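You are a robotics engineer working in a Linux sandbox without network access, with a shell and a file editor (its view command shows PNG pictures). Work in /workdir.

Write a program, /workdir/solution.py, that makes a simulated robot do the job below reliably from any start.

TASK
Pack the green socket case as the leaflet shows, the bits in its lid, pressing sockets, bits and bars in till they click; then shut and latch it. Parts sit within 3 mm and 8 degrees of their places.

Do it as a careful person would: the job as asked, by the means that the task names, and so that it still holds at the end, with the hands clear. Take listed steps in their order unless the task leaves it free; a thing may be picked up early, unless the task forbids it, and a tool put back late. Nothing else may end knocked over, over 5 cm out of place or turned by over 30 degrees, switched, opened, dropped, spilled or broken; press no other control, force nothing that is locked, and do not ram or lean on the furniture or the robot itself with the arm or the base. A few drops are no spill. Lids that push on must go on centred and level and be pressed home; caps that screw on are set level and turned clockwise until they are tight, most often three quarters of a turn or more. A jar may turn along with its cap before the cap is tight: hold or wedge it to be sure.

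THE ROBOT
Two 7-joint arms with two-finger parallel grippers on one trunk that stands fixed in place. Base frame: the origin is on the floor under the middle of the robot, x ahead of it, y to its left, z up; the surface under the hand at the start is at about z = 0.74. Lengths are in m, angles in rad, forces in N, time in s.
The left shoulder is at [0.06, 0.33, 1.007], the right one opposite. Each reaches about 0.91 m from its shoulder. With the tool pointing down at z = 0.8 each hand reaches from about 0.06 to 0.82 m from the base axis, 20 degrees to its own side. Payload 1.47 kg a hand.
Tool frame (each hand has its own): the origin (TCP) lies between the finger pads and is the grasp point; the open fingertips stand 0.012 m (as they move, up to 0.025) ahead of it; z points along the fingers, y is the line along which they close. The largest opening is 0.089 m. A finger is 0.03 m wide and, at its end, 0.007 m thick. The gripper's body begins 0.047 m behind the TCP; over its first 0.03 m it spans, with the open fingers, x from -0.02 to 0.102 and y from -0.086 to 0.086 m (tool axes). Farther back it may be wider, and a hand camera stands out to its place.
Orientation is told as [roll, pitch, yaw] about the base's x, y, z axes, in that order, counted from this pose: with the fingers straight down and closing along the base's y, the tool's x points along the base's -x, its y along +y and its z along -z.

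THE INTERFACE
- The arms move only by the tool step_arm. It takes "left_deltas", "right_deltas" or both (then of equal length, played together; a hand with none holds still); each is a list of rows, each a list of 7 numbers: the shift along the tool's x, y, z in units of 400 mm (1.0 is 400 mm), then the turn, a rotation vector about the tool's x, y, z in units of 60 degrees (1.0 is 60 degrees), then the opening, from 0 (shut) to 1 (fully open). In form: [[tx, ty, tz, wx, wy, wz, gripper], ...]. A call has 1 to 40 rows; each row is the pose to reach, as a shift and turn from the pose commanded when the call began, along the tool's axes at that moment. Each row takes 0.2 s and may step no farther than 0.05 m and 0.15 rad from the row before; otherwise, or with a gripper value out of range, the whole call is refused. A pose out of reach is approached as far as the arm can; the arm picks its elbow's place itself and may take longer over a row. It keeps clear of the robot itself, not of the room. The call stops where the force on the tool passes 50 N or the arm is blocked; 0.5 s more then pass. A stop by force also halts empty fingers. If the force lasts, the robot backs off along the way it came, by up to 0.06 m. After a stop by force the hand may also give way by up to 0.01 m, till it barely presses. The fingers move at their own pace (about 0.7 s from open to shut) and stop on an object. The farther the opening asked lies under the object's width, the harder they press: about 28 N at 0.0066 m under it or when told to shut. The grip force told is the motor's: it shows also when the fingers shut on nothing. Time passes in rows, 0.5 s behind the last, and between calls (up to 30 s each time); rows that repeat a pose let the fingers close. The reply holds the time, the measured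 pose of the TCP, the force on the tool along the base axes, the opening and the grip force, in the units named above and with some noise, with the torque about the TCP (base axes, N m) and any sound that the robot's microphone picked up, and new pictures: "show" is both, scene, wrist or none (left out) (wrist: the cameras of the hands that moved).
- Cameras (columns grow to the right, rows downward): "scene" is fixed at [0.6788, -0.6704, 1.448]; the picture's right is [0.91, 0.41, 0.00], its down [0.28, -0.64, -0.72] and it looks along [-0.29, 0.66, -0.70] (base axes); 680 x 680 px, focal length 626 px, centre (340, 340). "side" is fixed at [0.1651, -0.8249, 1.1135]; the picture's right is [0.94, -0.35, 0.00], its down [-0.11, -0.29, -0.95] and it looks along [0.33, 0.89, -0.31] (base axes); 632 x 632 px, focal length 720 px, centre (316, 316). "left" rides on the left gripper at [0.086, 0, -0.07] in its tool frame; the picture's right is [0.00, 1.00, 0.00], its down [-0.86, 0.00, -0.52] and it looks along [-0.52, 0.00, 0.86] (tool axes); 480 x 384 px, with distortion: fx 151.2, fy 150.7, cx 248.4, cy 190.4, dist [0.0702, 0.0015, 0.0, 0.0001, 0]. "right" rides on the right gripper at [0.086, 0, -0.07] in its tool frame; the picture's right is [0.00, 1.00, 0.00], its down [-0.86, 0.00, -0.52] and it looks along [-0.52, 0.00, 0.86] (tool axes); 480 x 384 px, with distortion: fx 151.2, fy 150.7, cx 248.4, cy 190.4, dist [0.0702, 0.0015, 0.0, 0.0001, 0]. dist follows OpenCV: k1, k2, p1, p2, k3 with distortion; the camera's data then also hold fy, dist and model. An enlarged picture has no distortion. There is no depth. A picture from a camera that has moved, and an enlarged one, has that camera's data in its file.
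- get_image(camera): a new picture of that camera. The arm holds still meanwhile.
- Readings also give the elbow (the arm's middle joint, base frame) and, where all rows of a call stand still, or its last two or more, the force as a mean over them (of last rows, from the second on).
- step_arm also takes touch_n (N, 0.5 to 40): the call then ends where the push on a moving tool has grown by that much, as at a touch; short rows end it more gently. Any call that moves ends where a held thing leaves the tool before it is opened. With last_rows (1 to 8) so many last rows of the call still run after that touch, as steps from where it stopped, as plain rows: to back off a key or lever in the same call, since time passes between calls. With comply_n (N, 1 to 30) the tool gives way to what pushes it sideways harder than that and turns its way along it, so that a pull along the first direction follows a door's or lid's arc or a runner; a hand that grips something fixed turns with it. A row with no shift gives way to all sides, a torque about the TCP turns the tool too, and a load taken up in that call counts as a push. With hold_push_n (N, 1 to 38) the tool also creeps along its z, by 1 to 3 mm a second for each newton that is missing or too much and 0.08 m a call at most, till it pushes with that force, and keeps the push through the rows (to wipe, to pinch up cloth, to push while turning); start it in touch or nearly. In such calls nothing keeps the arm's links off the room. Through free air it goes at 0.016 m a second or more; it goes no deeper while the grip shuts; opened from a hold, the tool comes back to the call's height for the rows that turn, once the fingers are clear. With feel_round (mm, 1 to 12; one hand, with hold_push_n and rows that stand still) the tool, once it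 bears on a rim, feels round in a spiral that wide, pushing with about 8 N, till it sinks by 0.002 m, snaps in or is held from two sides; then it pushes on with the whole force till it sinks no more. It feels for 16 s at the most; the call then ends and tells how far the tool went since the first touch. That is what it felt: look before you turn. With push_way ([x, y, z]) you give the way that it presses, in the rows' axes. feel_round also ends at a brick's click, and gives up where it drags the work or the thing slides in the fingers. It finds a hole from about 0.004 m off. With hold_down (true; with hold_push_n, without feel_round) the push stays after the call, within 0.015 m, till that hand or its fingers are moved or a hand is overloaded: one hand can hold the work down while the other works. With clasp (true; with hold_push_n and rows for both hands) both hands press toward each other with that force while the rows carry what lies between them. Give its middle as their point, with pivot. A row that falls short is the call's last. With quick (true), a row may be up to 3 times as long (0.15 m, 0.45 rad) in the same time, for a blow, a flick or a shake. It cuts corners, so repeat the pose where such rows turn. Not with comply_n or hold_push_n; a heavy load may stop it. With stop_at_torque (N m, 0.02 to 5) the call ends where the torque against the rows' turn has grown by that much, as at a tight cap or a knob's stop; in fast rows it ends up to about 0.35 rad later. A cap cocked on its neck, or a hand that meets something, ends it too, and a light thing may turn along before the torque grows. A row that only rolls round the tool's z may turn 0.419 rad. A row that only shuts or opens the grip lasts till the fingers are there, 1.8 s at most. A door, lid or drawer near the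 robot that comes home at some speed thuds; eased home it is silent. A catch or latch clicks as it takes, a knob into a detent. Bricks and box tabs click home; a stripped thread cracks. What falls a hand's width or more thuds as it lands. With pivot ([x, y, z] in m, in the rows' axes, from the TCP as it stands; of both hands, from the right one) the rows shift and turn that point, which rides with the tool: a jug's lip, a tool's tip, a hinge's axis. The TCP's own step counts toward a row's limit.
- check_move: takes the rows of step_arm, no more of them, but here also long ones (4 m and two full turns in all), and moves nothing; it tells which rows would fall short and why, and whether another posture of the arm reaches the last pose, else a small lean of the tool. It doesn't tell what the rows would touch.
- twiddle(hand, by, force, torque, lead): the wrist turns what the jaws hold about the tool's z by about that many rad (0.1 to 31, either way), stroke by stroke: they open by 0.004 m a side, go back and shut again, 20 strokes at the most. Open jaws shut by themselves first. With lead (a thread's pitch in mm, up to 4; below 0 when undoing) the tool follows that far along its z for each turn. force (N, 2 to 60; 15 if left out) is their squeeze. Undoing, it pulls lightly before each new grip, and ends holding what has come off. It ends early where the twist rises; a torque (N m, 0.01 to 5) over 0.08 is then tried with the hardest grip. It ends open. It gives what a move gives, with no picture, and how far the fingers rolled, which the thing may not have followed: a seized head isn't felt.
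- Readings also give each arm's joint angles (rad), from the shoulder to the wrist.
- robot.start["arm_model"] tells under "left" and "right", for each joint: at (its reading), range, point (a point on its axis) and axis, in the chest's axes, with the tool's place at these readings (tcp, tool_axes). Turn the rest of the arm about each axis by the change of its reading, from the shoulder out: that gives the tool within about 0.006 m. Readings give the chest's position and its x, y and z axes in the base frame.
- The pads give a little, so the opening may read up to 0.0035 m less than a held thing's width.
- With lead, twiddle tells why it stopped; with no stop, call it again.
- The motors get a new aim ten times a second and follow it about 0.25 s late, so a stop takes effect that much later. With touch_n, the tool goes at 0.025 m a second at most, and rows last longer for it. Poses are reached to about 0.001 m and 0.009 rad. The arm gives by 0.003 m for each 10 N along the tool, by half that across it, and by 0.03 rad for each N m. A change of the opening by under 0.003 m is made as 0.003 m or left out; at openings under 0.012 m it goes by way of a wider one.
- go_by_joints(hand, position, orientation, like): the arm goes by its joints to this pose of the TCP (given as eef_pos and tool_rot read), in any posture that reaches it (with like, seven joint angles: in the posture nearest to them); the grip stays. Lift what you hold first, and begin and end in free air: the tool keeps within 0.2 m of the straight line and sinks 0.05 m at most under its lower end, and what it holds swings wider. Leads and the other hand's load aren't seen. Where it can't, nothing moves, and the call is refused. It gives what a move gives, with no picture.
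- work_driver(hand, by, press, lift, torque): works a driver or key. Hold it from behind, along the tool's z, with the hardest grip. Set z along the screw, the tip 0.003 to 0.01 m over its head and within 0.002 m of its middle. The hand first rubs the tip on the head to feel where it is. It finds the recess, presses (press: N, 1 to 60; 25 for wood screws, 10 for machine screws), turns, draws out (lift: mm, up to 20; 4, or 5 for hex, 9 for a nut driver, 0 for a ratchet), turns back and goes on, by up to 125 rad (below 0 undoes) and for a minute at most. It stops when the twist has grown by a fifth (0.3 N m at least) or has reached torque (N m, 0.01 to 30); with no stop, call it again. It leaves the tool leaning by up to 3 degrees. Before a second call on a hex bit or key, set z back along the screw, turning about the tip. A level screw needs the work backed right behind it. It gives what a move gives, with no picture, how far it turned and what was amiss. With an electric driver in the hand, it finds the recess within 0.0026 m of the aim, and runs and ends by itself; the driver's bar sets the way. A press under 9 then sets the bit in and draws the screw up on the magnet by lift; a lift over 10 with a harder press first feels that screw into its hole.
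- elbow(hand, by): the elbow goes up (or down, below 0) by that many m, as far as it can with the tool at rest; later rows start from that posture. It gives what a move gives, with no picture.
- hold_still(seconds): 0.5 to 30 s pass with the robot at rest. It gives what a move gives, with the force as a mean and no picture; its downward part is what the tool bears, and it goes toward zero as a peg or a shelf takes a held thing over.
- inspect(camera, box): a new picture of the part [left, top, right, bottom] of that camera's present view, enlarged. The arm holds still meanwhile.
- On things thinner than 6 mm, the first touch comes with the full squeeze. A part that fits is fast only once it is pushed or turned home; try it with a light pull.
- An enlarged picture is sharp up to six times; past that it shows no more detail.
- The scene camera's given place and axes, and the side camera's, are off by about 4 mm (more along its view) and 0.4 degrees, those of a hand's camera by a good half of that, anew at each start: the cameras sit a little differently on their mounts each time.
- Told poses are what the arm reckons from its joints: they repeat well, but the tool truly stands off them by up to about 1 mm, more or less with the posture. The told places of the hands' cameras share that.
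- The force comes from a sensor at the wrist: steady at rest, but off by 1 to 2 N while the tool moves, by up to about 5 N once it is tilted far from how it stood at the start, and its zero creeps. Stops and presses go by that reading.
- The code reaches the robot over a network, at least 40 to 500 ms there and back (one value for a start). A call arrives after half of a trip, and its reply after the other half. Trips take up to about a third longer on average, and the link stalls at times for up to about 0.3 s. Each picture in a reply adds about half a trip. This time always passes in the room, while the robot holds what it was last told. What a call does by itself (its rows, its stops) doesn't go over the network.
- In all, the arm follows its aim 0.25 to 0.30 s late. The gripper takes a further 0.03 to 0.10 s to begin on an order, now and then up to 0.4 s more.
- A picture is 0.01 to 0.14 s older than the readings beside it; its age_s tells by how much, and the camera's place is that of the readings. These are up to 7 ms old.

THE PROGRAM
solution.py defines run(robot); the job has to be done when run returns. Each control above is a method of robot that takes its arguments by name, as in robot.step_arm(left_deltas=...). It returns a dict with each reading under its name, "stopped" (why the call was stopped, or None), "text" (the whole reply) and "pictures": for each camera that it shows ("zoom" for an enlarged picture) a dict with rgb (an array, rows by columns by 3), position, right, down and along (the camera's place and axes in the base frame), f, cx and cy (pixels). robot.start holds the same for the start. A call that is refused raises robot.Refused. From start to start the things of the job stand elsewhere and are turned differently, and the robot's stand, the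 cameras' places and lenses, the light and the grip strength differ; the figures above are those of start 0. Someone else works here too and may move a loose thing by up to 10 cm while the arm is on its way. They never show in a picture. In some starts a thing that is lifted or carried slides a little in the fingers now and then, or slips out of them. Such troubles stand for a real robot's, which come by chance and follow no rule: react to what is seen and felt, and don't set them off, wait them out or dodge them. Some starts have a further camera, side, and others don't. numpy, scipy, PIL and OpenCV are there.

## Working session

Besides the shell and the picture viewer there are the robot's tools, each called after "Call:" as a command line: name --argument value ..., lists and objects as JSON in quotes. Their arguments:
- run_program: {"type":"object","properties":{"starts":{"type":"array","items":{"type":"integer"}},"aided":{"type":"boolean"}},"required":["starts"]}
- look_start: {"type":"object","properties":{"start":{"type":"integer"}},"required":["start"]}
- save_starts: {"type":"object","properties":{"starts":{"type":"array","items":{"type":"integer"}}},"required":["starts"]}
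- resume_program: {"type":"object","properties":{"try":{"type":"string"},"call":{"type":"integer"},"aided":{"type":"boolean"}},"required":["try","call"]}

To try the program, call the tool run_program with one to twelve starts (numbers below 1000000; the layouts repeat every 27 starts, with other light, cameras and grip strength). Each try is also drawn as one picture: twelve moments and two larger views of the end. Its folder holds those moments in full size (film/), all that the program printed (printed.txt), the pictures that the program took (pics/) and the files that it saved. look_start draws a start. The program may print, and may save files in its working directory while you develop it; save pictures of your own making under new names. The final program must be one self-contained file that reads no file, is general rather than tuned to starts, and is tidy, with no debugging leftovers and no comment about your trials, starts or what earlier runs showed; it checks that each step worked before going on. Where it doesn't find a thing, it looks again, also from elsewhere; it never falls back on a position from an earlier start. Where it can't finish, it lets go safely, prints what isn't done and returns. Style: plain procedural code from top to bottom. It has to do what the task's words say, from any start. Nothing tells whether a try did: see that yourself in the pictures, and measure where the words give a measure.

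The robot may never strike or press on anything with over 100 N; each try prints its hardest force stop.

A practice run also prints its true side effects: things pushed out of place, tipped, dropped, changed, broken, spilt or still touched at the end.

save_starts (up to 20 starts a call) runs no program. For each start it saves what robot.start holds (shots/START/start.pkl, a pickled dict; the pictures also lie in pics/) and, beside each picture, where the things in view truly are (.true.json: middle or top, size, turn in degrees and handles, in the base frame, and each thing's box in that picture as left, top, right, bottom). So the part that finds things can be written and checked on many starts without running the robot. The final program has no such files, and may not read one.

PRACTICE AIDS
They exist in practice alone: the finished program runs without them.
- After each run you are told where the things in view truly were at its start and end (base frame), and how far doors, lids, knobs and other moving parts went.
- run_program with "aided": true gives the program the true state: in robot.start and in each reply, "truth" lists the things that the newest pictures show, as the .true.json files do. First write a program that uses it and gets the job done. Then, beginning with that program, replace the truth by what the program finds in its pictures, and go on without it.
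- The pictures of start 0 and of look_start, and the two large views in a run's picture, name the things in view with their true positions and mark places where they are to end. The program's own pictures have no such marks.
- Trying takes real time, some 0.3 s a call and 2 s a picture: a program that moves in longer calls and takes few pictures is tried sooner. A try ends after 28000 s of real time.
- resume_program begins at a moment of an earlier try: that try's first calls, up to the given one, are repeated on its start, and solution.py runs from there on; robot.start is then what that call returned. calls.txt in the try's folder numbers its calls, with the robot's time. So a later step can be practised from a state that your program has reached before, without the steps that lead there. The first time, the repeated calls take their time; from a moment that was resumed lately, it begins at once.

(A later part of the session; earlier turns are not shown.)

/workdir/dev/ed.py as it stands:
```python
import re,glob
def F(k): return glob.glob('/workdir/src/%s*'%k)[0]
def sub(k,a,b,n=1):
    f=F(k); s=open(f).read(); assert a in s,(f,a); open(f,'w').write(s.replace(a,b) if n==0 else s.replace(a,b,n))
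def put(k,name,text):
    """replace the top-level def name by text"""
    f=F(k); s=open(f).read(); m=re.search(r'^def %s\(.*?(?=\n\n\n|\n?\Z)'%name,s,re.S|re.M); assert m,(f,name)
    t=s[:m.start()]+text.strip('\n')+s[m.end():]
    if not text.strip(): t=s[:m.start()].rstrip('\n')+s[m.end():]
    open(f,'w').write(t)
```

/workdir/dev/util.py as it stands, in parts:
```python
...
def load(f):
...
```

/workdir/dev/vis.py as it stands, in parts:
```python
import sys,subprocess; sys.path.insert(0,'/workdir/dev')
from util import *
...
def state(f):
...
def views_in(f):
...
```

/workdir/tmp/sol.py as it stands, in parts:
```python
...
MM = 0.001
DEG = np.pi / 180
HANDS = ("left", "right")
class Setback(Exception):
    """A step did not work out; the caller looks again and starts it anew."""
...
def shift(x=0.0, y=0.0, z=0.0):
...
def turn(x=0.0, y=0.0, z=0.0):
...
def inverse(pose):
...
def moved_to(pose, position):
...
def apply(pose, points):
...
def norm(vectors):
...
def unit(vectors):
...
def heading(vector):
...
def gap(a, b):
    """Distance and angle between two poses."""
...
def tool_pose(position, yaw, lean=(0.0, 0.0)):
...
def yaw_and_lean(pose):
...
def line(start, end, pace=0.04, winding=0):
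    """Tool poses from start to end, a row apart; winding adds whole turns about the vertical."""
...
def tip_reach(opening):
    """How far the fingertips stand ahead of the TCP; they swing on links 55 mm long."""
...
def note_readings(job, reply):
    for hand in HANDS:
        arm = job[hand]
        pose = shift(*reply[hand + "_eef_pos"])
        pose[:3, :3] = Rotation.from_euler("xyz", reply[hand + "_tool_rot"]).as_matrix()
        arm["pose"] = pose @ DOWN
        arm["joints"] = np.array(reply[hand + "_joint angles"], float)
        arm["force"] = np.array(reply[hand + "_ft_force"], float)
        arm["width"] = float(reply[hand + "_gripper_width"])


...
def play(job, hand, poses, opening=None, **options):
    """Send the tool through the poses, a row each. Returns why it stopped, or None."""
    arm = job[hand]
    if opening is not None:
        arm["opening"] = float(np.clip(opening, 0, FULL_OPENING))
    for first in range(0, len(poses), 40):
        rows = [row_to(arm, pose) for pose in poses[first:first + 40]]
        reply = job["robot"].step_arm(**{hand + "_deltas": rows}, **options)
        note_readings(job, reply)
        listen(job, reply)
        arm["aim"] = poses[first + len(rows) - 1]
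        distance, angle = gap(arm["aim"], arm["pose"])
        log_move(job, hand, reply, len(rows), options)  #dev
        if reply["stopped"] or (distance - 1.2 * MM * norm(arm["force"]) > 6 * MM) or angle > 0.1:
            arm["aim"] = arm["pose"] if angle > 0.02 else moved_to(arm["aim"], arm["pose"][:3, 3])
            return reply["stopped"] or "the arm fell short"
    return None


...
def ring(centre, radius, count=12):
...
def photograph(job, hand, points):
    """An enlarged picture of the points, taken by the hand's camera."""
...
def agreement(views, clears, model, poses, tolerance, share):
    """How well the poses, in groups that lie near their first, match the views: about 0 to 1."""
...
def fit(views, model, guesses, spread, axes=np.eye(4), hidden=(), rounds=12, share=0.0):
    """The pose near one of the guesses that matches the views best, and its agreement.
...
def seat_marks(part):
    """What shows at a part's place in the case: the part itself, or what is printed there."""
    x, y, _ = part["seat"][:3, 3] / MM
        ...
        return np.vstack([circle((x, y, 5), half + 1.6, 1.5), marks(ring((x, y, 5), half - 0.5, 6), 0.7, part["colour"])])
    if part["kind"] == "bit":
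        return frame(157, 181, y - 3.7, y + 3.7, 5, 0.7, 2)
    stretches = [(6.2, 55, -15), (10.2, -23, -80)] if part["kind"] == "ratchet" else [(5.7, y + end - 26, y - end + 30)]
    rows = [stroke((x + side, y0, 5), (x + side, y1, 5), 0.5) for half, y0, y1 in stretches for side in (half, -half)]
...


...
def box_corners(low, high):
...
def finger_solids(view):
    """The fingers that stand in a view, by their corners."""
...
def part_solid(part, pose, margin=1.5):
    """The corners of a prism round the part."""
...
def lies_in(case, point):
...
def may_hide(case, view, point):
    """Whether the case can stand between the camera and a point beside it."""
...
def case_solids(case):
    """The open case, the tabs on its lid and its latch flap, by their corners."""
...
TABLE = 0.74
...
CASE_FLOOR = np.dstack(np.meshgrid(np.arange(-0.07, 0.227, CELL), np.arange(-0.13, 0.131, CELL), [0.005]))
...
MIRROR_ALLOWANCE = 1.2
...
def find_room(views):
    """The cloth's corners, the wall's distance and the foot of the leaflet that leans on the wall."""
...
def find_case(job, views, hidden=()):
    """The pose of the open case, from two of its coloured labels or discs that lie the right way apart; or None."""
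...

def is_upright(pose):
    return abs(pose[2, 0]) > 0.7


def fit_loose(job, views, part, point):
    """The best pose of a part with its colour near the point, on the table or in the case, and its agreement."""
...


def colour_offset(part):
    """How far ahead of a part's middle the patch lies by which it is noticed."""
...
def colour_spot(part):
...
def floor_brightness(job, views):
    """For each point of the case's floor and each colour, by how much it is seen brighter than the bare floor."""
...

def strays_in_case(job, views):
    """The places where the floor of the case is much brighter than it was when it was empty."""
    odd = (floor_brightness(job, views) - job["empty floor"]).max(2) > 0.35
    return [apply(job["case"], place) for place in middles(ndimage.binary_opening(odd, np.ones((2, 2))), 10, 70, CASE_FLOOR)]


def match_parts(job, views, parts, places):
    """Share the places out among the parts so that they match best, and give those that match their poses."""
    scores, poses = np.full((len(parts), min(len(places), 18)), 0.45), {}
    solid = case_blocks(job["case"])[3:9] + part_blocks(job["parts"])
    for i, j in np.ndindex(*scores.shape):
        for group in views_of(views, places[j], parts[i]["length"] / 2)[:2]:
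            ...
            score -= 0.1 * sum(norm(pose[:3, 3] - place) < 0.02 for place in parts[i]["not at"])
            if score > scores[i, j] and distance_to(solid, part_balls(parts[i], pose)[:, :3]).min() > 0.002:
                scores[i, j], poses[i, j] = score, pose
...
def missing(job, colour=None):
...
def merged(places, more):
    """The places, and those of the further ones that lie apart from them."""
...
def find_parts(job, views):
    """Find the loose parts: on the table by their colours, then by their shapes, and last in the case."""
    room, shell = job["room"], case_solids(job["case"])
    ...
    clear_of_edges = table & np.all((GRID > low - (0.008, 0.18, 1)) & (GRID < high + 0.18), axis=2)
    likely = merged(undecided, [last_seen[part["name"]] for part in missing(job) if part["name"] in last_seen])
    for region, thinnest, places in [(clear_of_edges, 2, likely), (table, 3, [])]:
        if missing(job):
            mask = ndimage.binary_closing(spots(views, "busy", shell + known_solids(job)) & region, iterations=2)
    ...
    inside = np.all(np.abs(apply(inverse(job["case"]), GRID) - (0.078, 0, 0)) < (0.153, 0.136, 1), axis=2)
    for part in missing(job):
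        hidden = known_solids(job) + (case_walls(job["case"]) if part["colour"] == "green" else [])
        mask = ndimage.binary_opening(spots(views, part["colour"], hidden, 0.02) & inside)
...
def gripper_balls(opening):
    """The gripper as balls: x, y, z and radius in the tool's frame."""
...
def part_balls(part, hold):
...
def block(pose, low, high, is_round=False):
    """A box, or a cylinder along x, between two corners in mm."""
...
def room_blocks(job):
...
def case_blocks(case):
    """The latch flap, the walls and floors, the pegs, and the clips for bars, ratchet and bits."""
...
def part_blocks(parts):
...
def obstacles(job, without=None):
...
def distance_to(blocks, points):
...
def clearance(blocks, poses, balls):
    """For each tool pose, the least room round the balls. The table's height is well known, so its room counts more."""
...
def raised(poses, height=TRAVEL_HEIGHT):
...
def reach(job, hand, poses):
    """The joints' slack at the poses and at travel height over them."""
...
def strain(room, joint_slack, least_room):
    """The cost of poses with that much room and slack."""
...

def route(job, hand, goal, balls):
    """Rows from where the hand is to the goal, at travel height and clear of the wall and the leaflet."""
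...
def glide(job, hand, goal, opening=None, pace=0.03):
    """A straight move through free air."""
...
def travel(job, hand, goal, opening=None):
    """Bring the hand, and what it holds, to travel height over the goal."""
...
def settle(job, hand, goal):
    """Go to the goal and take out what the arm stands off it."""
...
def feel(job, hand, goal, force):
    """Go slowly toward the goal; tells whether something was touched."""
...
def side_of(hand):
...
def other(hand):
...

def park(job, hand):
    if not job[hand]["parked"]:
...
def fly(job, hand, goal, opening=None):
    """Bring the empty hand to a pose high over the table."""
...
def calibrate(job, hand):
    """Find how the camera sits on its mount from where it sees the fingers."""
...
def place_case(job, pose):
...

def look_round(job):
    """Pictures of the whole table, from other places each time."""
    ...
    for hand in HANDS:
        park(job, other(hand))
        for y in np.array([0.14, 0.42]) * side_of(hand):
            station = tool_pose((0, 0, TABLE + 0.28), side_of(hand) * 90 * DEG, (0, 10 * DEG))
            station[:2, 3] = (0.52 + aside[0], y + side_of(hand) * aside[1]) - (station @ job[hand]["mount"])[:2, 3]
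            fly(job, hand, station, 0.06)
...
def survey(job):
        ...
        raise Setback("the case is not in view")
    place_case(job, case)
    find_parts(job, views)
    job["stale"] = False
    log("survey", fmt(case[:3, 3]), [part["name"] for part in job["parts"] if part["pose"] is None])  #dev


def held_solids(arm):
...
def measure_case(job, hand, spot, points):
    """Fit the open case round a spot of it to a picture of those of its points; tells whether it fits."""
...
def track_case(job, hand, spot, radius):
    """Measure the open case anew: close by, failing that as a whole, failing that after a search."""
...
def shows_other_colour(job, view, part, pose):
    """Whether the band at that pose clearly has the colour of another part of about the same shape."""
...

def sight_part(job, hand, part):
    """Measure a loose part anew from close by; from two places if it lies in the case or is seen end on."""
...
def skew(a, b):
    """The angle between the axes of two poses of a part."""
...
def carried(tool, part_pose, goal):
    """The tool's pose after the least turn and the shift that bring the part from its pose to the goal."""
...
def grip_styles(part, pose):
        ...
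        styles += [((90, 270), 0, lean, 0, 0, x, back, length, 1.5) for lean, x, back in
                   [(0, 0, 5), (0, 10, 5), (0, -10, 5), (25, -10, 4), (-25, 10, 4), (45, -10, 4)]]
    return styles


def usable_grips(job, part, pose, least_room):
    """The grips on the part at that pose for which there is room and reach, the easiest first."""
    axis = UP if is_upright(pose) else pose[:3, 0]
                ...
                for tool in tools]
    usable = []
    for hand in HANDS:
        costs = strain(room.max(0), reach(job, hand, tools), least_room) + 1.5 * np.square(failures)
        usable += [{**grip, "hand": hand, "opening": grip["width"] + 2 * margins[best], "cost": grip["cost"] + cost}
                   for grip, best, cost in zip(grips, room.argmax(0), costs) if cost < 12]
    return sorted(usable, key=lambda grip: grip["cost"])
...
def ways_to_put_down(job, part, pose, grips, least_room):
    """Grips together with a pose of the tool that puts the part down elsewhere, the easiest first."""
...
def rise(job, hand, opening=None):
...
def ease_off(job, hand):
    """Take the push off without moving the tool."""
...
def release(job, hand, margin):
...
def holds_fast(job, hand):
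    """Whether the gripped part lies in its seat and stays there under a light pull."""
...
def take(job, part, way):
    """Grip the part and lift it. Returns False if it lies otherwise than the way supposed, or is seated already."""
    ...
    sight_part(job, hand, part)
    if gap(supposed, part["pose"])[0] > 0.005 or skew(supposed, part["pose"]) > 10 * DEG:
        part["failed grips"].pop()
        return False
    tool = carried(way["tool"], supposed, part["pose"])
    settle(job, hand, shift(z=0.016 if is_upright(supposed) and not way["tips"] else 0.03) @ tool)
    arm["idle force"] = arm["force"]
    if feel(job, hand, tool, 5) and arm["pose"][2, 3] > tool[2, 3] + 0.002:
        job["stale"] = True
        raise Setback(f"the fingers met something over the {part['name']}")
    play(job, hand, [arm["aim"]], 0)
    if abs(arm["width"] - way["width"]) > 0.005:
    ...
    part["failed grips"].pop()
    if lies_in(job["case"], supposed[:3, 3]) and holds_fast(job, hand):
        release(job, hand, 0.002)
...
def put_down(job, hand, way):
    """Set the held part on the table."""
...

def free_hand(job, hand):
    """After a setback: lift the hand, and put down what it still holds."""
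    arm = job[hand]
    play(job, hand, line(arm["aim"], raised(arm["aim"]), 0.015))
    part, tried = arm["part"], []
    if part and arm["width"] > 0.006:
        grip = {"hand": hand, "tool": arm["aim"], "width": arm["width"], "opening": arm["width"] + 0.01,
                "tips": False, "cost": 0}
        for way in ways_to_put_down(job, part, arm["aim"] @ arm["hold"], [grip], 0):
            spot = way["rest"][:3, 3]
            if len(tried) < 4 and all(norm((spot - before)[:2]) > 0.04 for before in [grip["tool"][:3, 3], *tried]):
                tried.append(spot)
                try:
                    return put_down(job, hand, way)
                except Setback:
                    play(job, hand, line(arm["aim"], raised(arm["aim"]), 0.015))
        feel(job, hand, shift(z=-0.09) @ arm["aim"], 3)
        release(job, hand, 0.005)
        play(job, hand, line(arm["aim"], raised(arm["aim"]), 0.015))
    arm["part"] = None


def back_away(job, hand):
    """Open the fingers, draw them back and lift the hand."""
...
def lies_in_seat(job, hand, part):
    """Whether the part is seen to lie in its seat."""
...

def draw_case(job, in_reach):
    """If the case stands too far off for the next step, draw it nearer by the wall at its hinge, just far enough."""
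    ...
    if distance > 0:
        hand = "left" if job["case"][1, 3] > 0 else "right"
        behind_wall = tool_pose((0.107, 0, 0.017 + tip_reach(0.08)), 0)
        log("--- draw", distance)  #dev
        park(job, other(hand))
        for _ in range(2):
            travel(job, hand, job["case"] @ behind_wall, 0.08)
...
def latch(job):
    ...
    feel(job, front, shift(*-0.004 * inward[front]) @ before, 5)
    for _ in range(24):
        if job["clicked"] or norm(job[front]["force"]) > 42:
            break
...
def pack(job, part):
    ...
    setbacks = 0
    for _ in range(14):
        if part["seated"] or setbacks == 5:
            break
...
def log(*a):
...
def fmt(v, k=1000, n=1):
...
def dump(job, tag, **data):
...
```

View /workdir/tmp/s1.png

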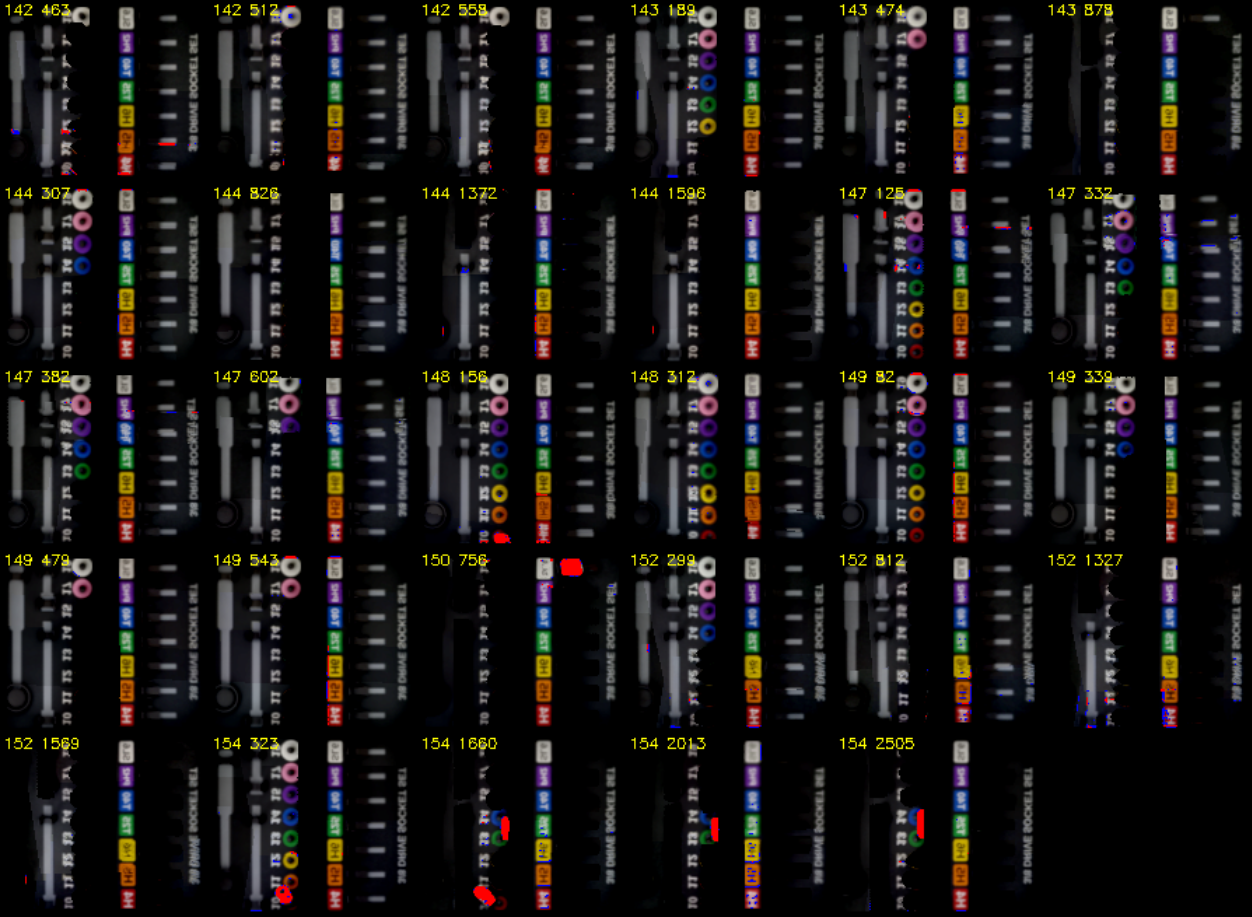

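```bash
cd /workdir && grep -h -- "--- draw" runs/0{19,24}*/log.txt | sed 's/.*draw//' | tr '\n' ' '; cat > tmp/e.py <<'E'
import sys; sys.path.insert(0,'/workdir/dev')
from ed import *
# ---- arm
sub('20','''        if reply["stopped"] or (distance - 1.2 * MM * norm(arm["force"]) > 6 * MM) or angle > 0.1:
            arm["aim"] = arm["pose"] if angle > 0.02 else moved_to(arm["aim"], arm["pose"][:3, 3])
            return reply["stopped"] or "the arm fell short"
    return None''','''        fell_short = distance - 1.2 * MM * norm(arm["force"]) > 6 * MM or angle > 0.1
        if reply["stopped"] or fell_short:
            arm["aim"] = arm["pose"] if angle > 0.02 else moved_to(arm["aim"], arm["pose"][:3, 3])
        if arm["part"] and arm["width"] < 0.003:
            arm["part"] = None
            raise Setback("it has slipped out of the fingers")
        if reply["stopped"] or fell_short:
            return reply["stopped"] or "the arm fell short"
    return None''')
# ---- things
put('40','lies_in','''
def off_case(case, point):
    """How far the point lies outside the open case; below 0 if inside."""
    x, y, _ = apply(inverse(case), point)
    return max(abs(x - 0.078) - 0.153, abs(y) - 0.136)


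def is_upright(pose):
    return abs(pose[2, 0]) > 0.7


def is_aloft(part, pose):
    """Whether the part at that pose is off the table: in the case, or leaning on it."""
    return pose[2, 3] > TABLE + (part["length"] / 2 if is_upright(pose) else part["rest"][2, 3]) + 0.1 * MM
''')
# ---- finding
put('45','is_upright','')
put('45','fit_loose','''
def resting_poses(part, point, doubt):
    """Groups of poses in which the part lies or stands on the table, with its colour that near to the point."""
    yaws = np.arange(0, 360, 20 if part["length"] < 0.07 else 10) * DEG
    lying = [shift(*point[:2], TABLE) @ turn(z=yaw) @ shift(along - colour_offset(part)) @ part["rest"]
             for yaw in yaws for along in np.linspace(-doubt, doubt, round(doubt / 0.009) + 1)]
    standing = [[shift(*point[:2], TABLE + part["length"] / 2) @ turn(y=way * DEG)] * 8
                for way in (90, -90) if part["kind"] == "socket"]
    return [lying, *standing]


def slid_along(part, pose):
    """The lying part moved along itself, and turned end for end."""
    level = pose @ inverse(part["rest"])
    return [level @ shift(along) @ turn(z=yaw) @ part["rest"]
            for along in np.linspace(-0.25, 0.25, 9) * part["length"] for yaw in (0, np.pi)]


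def fits_on_table(job, views, part, point):
    hidden = [solid for view in views for solid in finger_solids(view)]
    behind_case = any(may_hide(job["case"], view, point) for view in views)
    tucked_in = behind_case and off_case(job["case"], point) < 0.04
    hidden += case_solids(job["case"]) if behind_case else []
    doubt = 0 if part["colour"] != "white" else 0.4 * part["length"] if tucked_in else 0.008
    options = {"spread": (4, 4, 0, 0, 0, 7), "hidden": hidden, "share": 0.5 if tucked_in else 0.8}
    fits = [fit(views, part["model"], poses, **options) for poses in resting_poses(part, point, doubt)]
    if part["kind"] == "bar" and fits[0][1] > 0.25:
        fits.append(fit(views, part["model"], slid_along(part, fits[0][0]), **options))
    return fits


def fits_aloft(views, part, point):
    """Fits of a part that rests at an unknown height and slope."""
    slope = min(0.016 / part["length"], 25 * DEG)
    options = {"spread": (5, 5, 4, 0.5 * slope / DEG, 0.5 * slope / DEG, 8), "rounds": 16, "share": 0.7,
               "hidden": [solid for view in views for solid in finger_solids(view)]}
    lying, *standing = resting_poses(part, point, 0.2 * part["length"])
    fits = [fit(views, part["model"], shift(z=0.009) @ poses, **options) for poses in [lying, *standing]]
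    rough = fits[0][0]
    to_eye = unit(np.mean([view["camera"] - rough for view in views], axis=0)[:3, 3])
    nearer = [shift(*to_eye * (TABLE + part["rest"][2, 3] + height - rough[2, 3])) @ rough @ turn(y=way * slope)
              for height, way in [(0.006, 0), *itertools.product((0.014, 0.024), (-1, 0, 1))]]
    guesses = [guess for pose in nearer for guess in slid_along(part, pose)]
    return [*fits, fit(views, part["model"], guesses, **options)] if fits[0][1] > 0.25 else fits


def fit_loose(job, views, part, point):
    """The best pose of a part with its colour near the point, on the table or on the case, and its agreement."""
    solid = case_blocks(job["case"])[3:9] + part_blocks([each for each in job["parts"] if each is not part])
    outside, allowance = off_case(job["case"], point), MIRROR_ALLOWANCE if part["kind"] == "bar" else 1

    def best(fits):
        possible = [found for found in fits if distance_to(solid, part_balls(part, found[0])[:, :3]).min() > 0.001]
        return max(possible, key=lambda found: found[1], default=(shift(*point), 0))

    pose, score = best(fits_on_table(job, views, part, point) if outside > -0.005 else [])
    if outside < part["length"] / 4 and score * allowance < 0.55:
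        aloft, better = best(fits_aloft(views, part, point))
        pose, score = (aloft, better) if better > score + 0.05 else (pose, score)
    return pose, score * allowance
''')
put('45','strays_in_case','''
def strays_in_case(job, views):
    """The places where the floor of the case is much brighter than when it was first seen."""
    brightness = floor_brightness(job, views)
    odd = (brightness - job.setdefault("empty floor", brightness)).max(2) > 0.35
    places = middles(ndimage.binary_opening(odd, np.ones((3, 3))), 10, 70, CASE_FLOOR)
    return [apply(job["case"], place) for place in places]
''')
sub('45','''    solid = case_blocks(job["case"])[3:9] + part_blocks(job["parts"])
''','')
sub('45','''if score > scores[i, j] and distance_to(solid, part_balls(parts[i], pose)[:, :3]).min() > 0.002:''','if score > scores[i, j]:')
sub('45','''    likely = merged(undecided, [last_seen[part["name"]] for part in missing(job) if part["name"] in last_seen])
''','''    likely = merged(undecided, [last_seen[part["name"]] for part in missing(job) if part["name"] in last_seen])
    likely = merged(likely, strays_in_case(job, views))
''')
sub('45','''    for part in missing(job):
        hidden = known''','''    for part in [part for part in missing(job) if part["kind"] != "bar"]:
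        hidden = known''')
sub('45','''on the table by their colours, then by their shapes, and last in the case."""''','''on the table by their colours, then anywhere by their shapes, last in the case by colour."""''')
# ---- clear
sub('50','''def route(job''','''def first_easy(job, hand, options):
    """Of several groups of tool poses in free air, the first with room and reach to spare, or else the easiest."""
    blocks, balls = room_blocks(job), gripper_balls(job[hand]["opening"])
    return max(np.array(options),
               key=lambda tools: min(10 * clearance(blocks, tools, balls).min(), reach(job, hand, tools).min(), 0.2))


def route(job''')
sub('50','''def park(job''','''def hand_by_case(job):
    """The hand on the side where the case stands, with the other one out of the way."""
    hand = "left" if job["case"][1, 3] > 0 else "right"
    park(job, other(hand))
    return hand


def park(job''')
# ---- looking
put('55','look_round','''
def camera_over(arm, point, height, yaw):
    """The pose of the tool, that high over the table, that has the camera straight over the point."""
    tool = tool_pose((0, 0, TABLE + height), yaw, (0, 10 * DEG))
    return shift(*(point[:2] - (tool @ arm["mount"])[:2, 3])) @ tool


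def look_round(job):
    """Pictures of the whole table, from other places each time."""
    aside = [(0, 0), (0.05, -0.05), (-0.06, 0.04)][job["surveys"] % 3]
    job["surveys"] += 1
    views = []
    for hand in HANDS:
        arm, side = job[hand], side_of(hand)
        park(job, other(hand))
        for y in (0.14 * side, 0.42 * side):
            fly(job, hand, camera_over(arm, (0.52 + aside[0], y + side * aside[1]), 0.28, side * 90 * DEG), 0.06)
            for tile in itertools.product((0.33, 0.55, 0.77), (y - 0.07, y + 0.07), [TABLE]):
                views.append(photograph(job, hand, tile + box_corners((-125, -85, 0), (125, 85, 0))))
            before = arm["mount_error"]
            calibrate(job, hand)
            for view in views[-6:]:
                view["camera"][:3, 3] += view["tool"][:3, :3] @ (arm["mount_error"] - before)
    return views


def look_behind_lid(job):
    """Pictures of the strip of table that the open lid hides from the front."""
    hand, case = hand_by_case(job), job["case"]
    stations = [[camera_over(job[hand], apply(case, (x, 0, 0)), 0.16, yaw * DEG * side_of(hand))]
                for x in np.arange(0.28, 0.1, -0.02) for yaw in (135, 90, 170)]
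    fly(job, hand, first_easy(job, hand, stations)[0], 0.06)
    return [photograph(job, hand, ring(apply(case, (0.25, y, 0)), 0.09)) for y in (0.07, -0.07)]
''')
sub('55','''    place_case(job, case)
    find_parts(job, views)
''','''    place_case(job, case)
    if not job["shut"]:
        views += look_behind_lid(job)
        dump(job, "survey", views=views, truth=job["robot"].truth)  #dev
        find_parts(job, views)
''')
put('55','sight_part','''
def viewpoints(job, hand, part):
    """From where the hand, which is over a loose part, looks at it: from two places if it is aloft or seen end on."""
    arm, pose = job[hand], part["pose"]
    over = arm["aim"]
    if is_aloft(part, pose):
        above = camera_over(arm, pose[:3, 3], 0.11, yaw_and_lean(over)[0])
        middles = [shift(*share * (over - above)[:2, 3]) @ above for share in (0, 0.3, 0.6, 1)]
        return first_easy(job, hand, [[each @ shift(y=0.035), each @ shift(y=-0.035)] for each in middles])
    if abs(unit((over @ arm["mount"] - pose)[:3, 3]) @ pose[:3, 0]) > np.cos(20 * DEG):
        return first_easy(job, hand, [[over, over @ shift(y=aside)] for aside in (0.06, -0.06)])
    return []


def sight_part(job, hand, part):
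    """Measure a loose part anew from close by, and the case too if it lies on that."""
    around, over = part_solid(part, part["pose"], 22), job[hand]["aim"]
    views = []
    for tool in viewpoints(job, hand, part):
        glide(job, hand, tool)
        views.append(photograph(job, hand, around))
    if off_case(job["case"], part["pose"][:3, 3]) < 0:
        spot = apply(inverse(job["case"]), part["pose"][:3, 3]) * (1, 1, 0)
        measure_case(job, hand, spot, ring(spot, 0.08))
    if views:
        glide(job, hand, over)
    else:
        views = [photograph(job, hand, around)]
    pose, score = fit_loose(job, views, part, colour_spot(part))
    log("sight", part["name"], fmt((pose - part["pose"])[:3, 3]), "%.1f deg %.2f" % (skew(pose, part["pose"]) / DEG, score))  #dev
    dump(job, "sight", view=views[0], views=views[1:], name=part["name"], pose=pose, score=score, guess=part["pose"], case=job["case"], truth=job["robot"].truth)  #dev
    if score < 0.47 or shows_other_colour(job, views[-1], part, pose):
        part["not at"].append(part["pose"][:3, 3])
        part["pose"] = None
        raise Setback(f"the {part['name']} is not where it was")
    part["pose"] = pose
''')
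sub('55','middles = [shift(*share','centres = [shift(*share'); sub('55','for each in middles])','for each in centres])')
# ---- planning
sub('60','''(45, -10, 4)]]
    return styles''','''(45, -10, 4)]]
    if is_aloft(part, pose):
        styles += [(yaws, roll, lean, along, up, x, back, width, cost + up / 4)
                   for yaws, roll, lean, along, _, x, back, width, cost in styles
                   for up in ((3, 6) if kind == "socket" and yaws != both_ways else (back - 2,)) if up > 1]
    return styles''')
sub('60','''        costs = strain(room.max(0), reach(job, hand, tools), least_room) + 1.5 * np.square(failures)
        usable += [{**grip, "hand": hand, "opening": grip["width"] + 2 * margins[best], "cost": grip["cost"] + cost}
                   for grip, best, cost in zip(grips, room.argmax(0), costs) if cost < 12]''','''        costs = strain(room.max(0), reach(job, hand, tools), least_room) + 1.5 * np.square(failures) + 10 * askew
        usable += [{**grip, "hand": hand, "opening": grip["width"] + 2 * margins[rooms.argmax()], "room": rooms.max(),
                    "cost": grip["cost"] + cost} for grip, rooms, cost in zip(grips, room.T, costs) if cost < 12]''')
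sub('60','''    usable = []
''','''    askew = np.abs(tools[:, :3, 1] @ pose[:3, 0]) * is_upright(pose)
    usable = []
''')
# ---- handling
sub('70','''    if gap(supposed, part["pose"])[0] > 0.005 or skew(supposed, part["pose"]) > 10 * DEG:
        part["failed grips"].pop()
        return False
    tool = carried(way["tool"], supposed, part["pose"])
''','''    tool = carried(way["tool"], supposed, part["pose"])
    room = clearance(obstacles(job, part), tool[None], gripper_balls(way["opening"]))[0]
    cramped = room < min(way["room"], MM) - MM
    if cramped or gap(supposed, part["pose"])[0] > 0.005 or skew(supposed, part["pose"]) > 10 * DEG:
        part["failed grips"].pop()
        return False
''')
sub('70','if lies_in(job["case"], supposed[:3, 3]) and holds_fast(job, hand):','if holds_fast(job, hand):')
put('70','free_hand','''
def free_hand(job, hand):
    """After a setback: lift the hand, and put down what it still holds, at another spot each time that fails."""
    arm = job[hand]
    tried = [arm["aim"][:2, 3]]
    for _ in range(8):
        try:
            play(job, hand, line(arm["aim"], raised(arm["aim"]), 0.015))
            if not arm["part"]:
                return
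            grip = {"hand": hand, "tool": arm["aim"], "width": arm["width"], "opening": arm["width"] + 0.01,
                    "tips": False, "cost": 0}
            ways = [way for way in ways_to_put_down(job, arm["part"], arm["aim"] @ arm["hold"], [grip], 0)
                    if norm(way["rest"][:2, 3] - tried).min() > 0.04]
            if ways and len(tried) < 4:
                tried.append(ways[0]["rest"][:2, 3])
                put_down(job, hand, ways[0])
            else:
                feel(job, hand, shift(z=-0.09) @ arm["aim"], 3)
                release(job, hand, 0.005)
        except (Setback, job["robot"].Refused) as setback:
            print(f"Setback in freeing the {hand} hand: {setback}")
''')
# ---- closing
put('80','draw_case','''
def clear_way(job, distance):
    """Put aside the loose parts that lie where the case is to be drawn."""
    swept = [block(job["case"], (-80 - distance / MM, -140, 0), (-76, 140, 40))]
    for part in job["parts"] * 3:
        pose = part["pose"]
        if pose is None or is_aloft(part, pose):
            continue
        if distance_to(swept, part_balls(part, pose)[:, :3]).min() < part["width"] / 2:
            ways = [way for way in ways_to_put_down(job, part, pose, usable_grips(job, part, pose, 0), 0)
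                    if distance_to(swept, way["rest"][:3, 3]) > part["length"]]
            if ways and take(job, part, ways[0]):
                put_down(job, ways[0]["hand"], ways[0])


def draw_case(job, suits):
    """If the case does not stand so that it suits the next step, draw it nearer by the wall at its hinge."""
    farthest = min(job["case"][0, 3] - job["room"]["cloth"][0][0] - 0.06, 0.13)
    distance = next((step for step in np.arange(0, farthest, 0.011) if suits(job, job["case"] @ shift(-step))), 0)
    if distance > 0:
        clear_way(job, distance)
        hand, behind_wall = hand_by_case(job), tool_pose((0.107, 0, 0.017 + tip_reach(0.08)), 0)
        log("--- draw", distance)  #dev
        for _ in range(2):
            travel(job, hand, job["case"] @ behind_wall, 0.08)
            track_case(job, hand, (0.107, 0, 0), 0.1)
        tool = job["case"] @ behind_wall
        settle(job, hand, shift(z=0.025) @ tool)
        if feel(job, hand, tool, 5):
            raise Setback("the fingers met something in the lid")
        feel(job, hand, tool @ shift(distance + 0.005), 25)
        ease_off(job, hand)
        glide(job, hand, job[hand]["aim"] @ shift(-0.003))
        place_case(job, shift(*(job[hand]["pose"] - tool)[:2, 3]) @ job["case"])
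        rise(job, hand)
        track_case(job, hand, (0.107, 0, 0), 0.1)


def make_room(job, part):
    """Draw the case nearer if its lid is in the way of the part, or if the part's clip is out of reach."""
    def leaves_room(job, case):
        return any(grip["cost"] < 4 for grip in usable_grips({**job, "case": case}, part, part["pose"], 0.002))

    if apply(inverse(job["case"]), part["pose"][:3, 3])[0] > 0.225 and not is_aloft(part, part["pose"]):
        draw_case(job, leaves_room)
    if part["kind"] == "bit":
        draw_case(job, clips_in_reach)
''')
sub('80','''    arm = job[hand]
    station = job["case"] @ tool_pose((0, 0, 0.19), side_of(hand) * 90 * DEG, (0, 10 * DEG))
    station[:2, 3] += (job["case"] - station @ arm["mount"])[:2, 3]
    park(job, other(hand))
    fly(job, hand, station, 0.06)
''','''    park(job, other(hand))
    yaw = heading(job["case"][:, 0]) + side_of(hand) * 90 * DEG
    fly(job, hand, camera_over(job[hand], job["case"][:3, 3], 0.19, yaw), 0.06)
''')
sub('90','''            if part["kind"] == "bit":
                draw_case(job, clips_in_reach)
''','''            make_room(job, part)
''')
sub('90','''    for _ in range(14):
        if part["seated"] or setbacks == 5:''','''    for _ in range(24):
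        if part["seated"] or setbacks == 7:''')
sub('90','''    hand = "left" if job["case"][1, 3] > 0 else "right"
    park(job, other(hand))
    travel(job, hand, job["case"] @ tool_pose((0.02, 0, 0.13), 0), 0.08)
    dump(job, "packed", views=[photograph(job, hand, ring(apply(job["case"], (x, y, 0.02)), 0.08)) for x in (0, 0.15) for y in (0.07, -0.07)], case=job["case"])  #dev
''','''    hand = hand_by_case(job)
    fly(job, hand, camera_over(job[hand], apply(job["case"], (0.01, 0, 0)), 0.15, heading(job["case"][:, 0])), 0.08)
    [lies_in_seat(job, hand, part) for part in job["parts"]]  #dev
''')
E
python3 tmp/e.py; grep -n "lies_in(" src/*; cat > tmp/allsurv2.py <<'E'
"""first surveys redone: time, scores of the bars, and offsets from the first sighting"""
import sys,time; sys.path.insert(0,'/workdir/dev')
from vis import *
L=[]; sol.log=lambda *a: L.extend(x for x in a[1:] if a[0]=='match' and 'bar' in x)
for run in sorted(sum((glob.glob('/workdir/runs/'+g) for g in sys.argv[1:]),[])):
    fs=sorted(glob.glob(run+'/d*_survey.pkl')); job=state(run+'/k0000.pkl'); L.clear(); t=time.time()
    for f in fs:
        d,V=views_in(f)
        try: job['room']=find_room(V); break
        except Setback as e: print(e)
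    place_case(job,find_case(job,V)); find_parts(job,V); S={}
    for f in sorted(glob.glob(run+'/d*_sight.pkl')):
        d=pickle.load(open(f,'rb'))
        if d['score']>.5: S.setdefault(d['name'],d['pose'])
    bad=[(p['name'],None if p['pose'] is None else (round(gap(p['pose'],S[p['name']])[0]*1000),round(skew(p['pose'],S[p['name']])/DEG),is_aloft(p,p['pose']))) for p in job['parts'] if p['pose'] is None or p['name'] in S and (gap(p['pose'],S[p['name']])[0]>.006 or skew(p['pose'],S[p['name']])>.2 or is_aloft(p,p['pose']))]
    print(run[-3:],'%.0fs'%(time.time()-t),L,bad,flush=True)
E
(timeout 570 python3 tmp/allsurv2.py "024*14?" > tmp/a1.txt 2>&1 &  sleep 5; timeout 560 python3 tmp/allsurv2.py "024*15?" "026*" > tmp/a2.txt 2>&1; wait); cat tmp/a1.txt tmp/a2.txt | cut -c1-330
```

```text
 0.03 142 48s ['long bar (0 0 0 0 0)', 'short bar (45 69 0 0 0)', 'long bar (0 0 0 0 45 0)'] [('11 mm socket', (9, 90, np.False_)), ('19 mm socket', (504, 179, np.True_)), ('long bar', (373, 27, np.False_))]
143 21s ['long bar (73 0 0 0 0 0)', 'short bar (46 61 0 0 0 0)'] []
144 23s ['long bar (0 51 0 0 0)', 'short bar (58 60 0 0 0)', 'long bar (0 0 0 58 0)'] [('long bar', (244, 7, np.False_)), ('short bar', (244, 165, np.False_))]
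147 17s ['long bar (67 0 0 0 0)', 'short bar (47 57 0 0 0)'] []
148 21s ['long bar (70 0 0 0 0 0)', 'short bar (47 0 47 0 57 0)'] []
the wall is not in view
149 37s ['long bar (49 70 0 0 0 0 0 0 0 0 0 0 0 0 47 0 45)', 'short bar (45 60 0 0 0 0 0 56 0 0 0 0 0 0 0 0 0)'] []
150 22s ['long bar (75 0 0 0 53 0)', 'short bar (48 0 62 0 0 0)'] [('12 mm socket', (9, 90, np.False_))]
151 21s ['long bar (69 0 0 0 0)', 'short bar (60 63 0 0 0)'] []
152 22s ['long bar (65 0 0 0 0)', 'short bar (49 59 0 0 0)'] []
154 19s ['long bar (65 0 0 0 0)', 'short bar (54 63 0 0 0)'] []
155 27s ['long bar (61 0 0 0 0)', 'short bar (0 69 0 0 0)'] []
156 27s ['long bar (68 0 0 52 0 0 49 0)', 'short bar (46 0 59 51 0 0 49 0)'] []
157 20s ['long bar (74 0 0 0 0)', 'short bar (50 68 0 0 0)'] []
```

```bash
cd /workdir && ls && wc -l src/*.py && ls tries 2>/dev/null | tail -20
```

```text
build.py
dev
exp
log.txt
pics
runs
shots
solution.py
src
start0
tmp
    92 src/10_geometry.py
   126 src/20_arm.py
   120 src/30_pictures.py
   119 src/35_fit.py
   179 src/40_things.py
   271 src/45_finding.py
   225 src/50_clear.py
   182 src/55_looking.py
   168 src/60_planning.py
   137 src/70_handling.py
   180 src/75_seating.py
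   213 src/80_closing.py
   106 src/90_main.py
  2118 total
```

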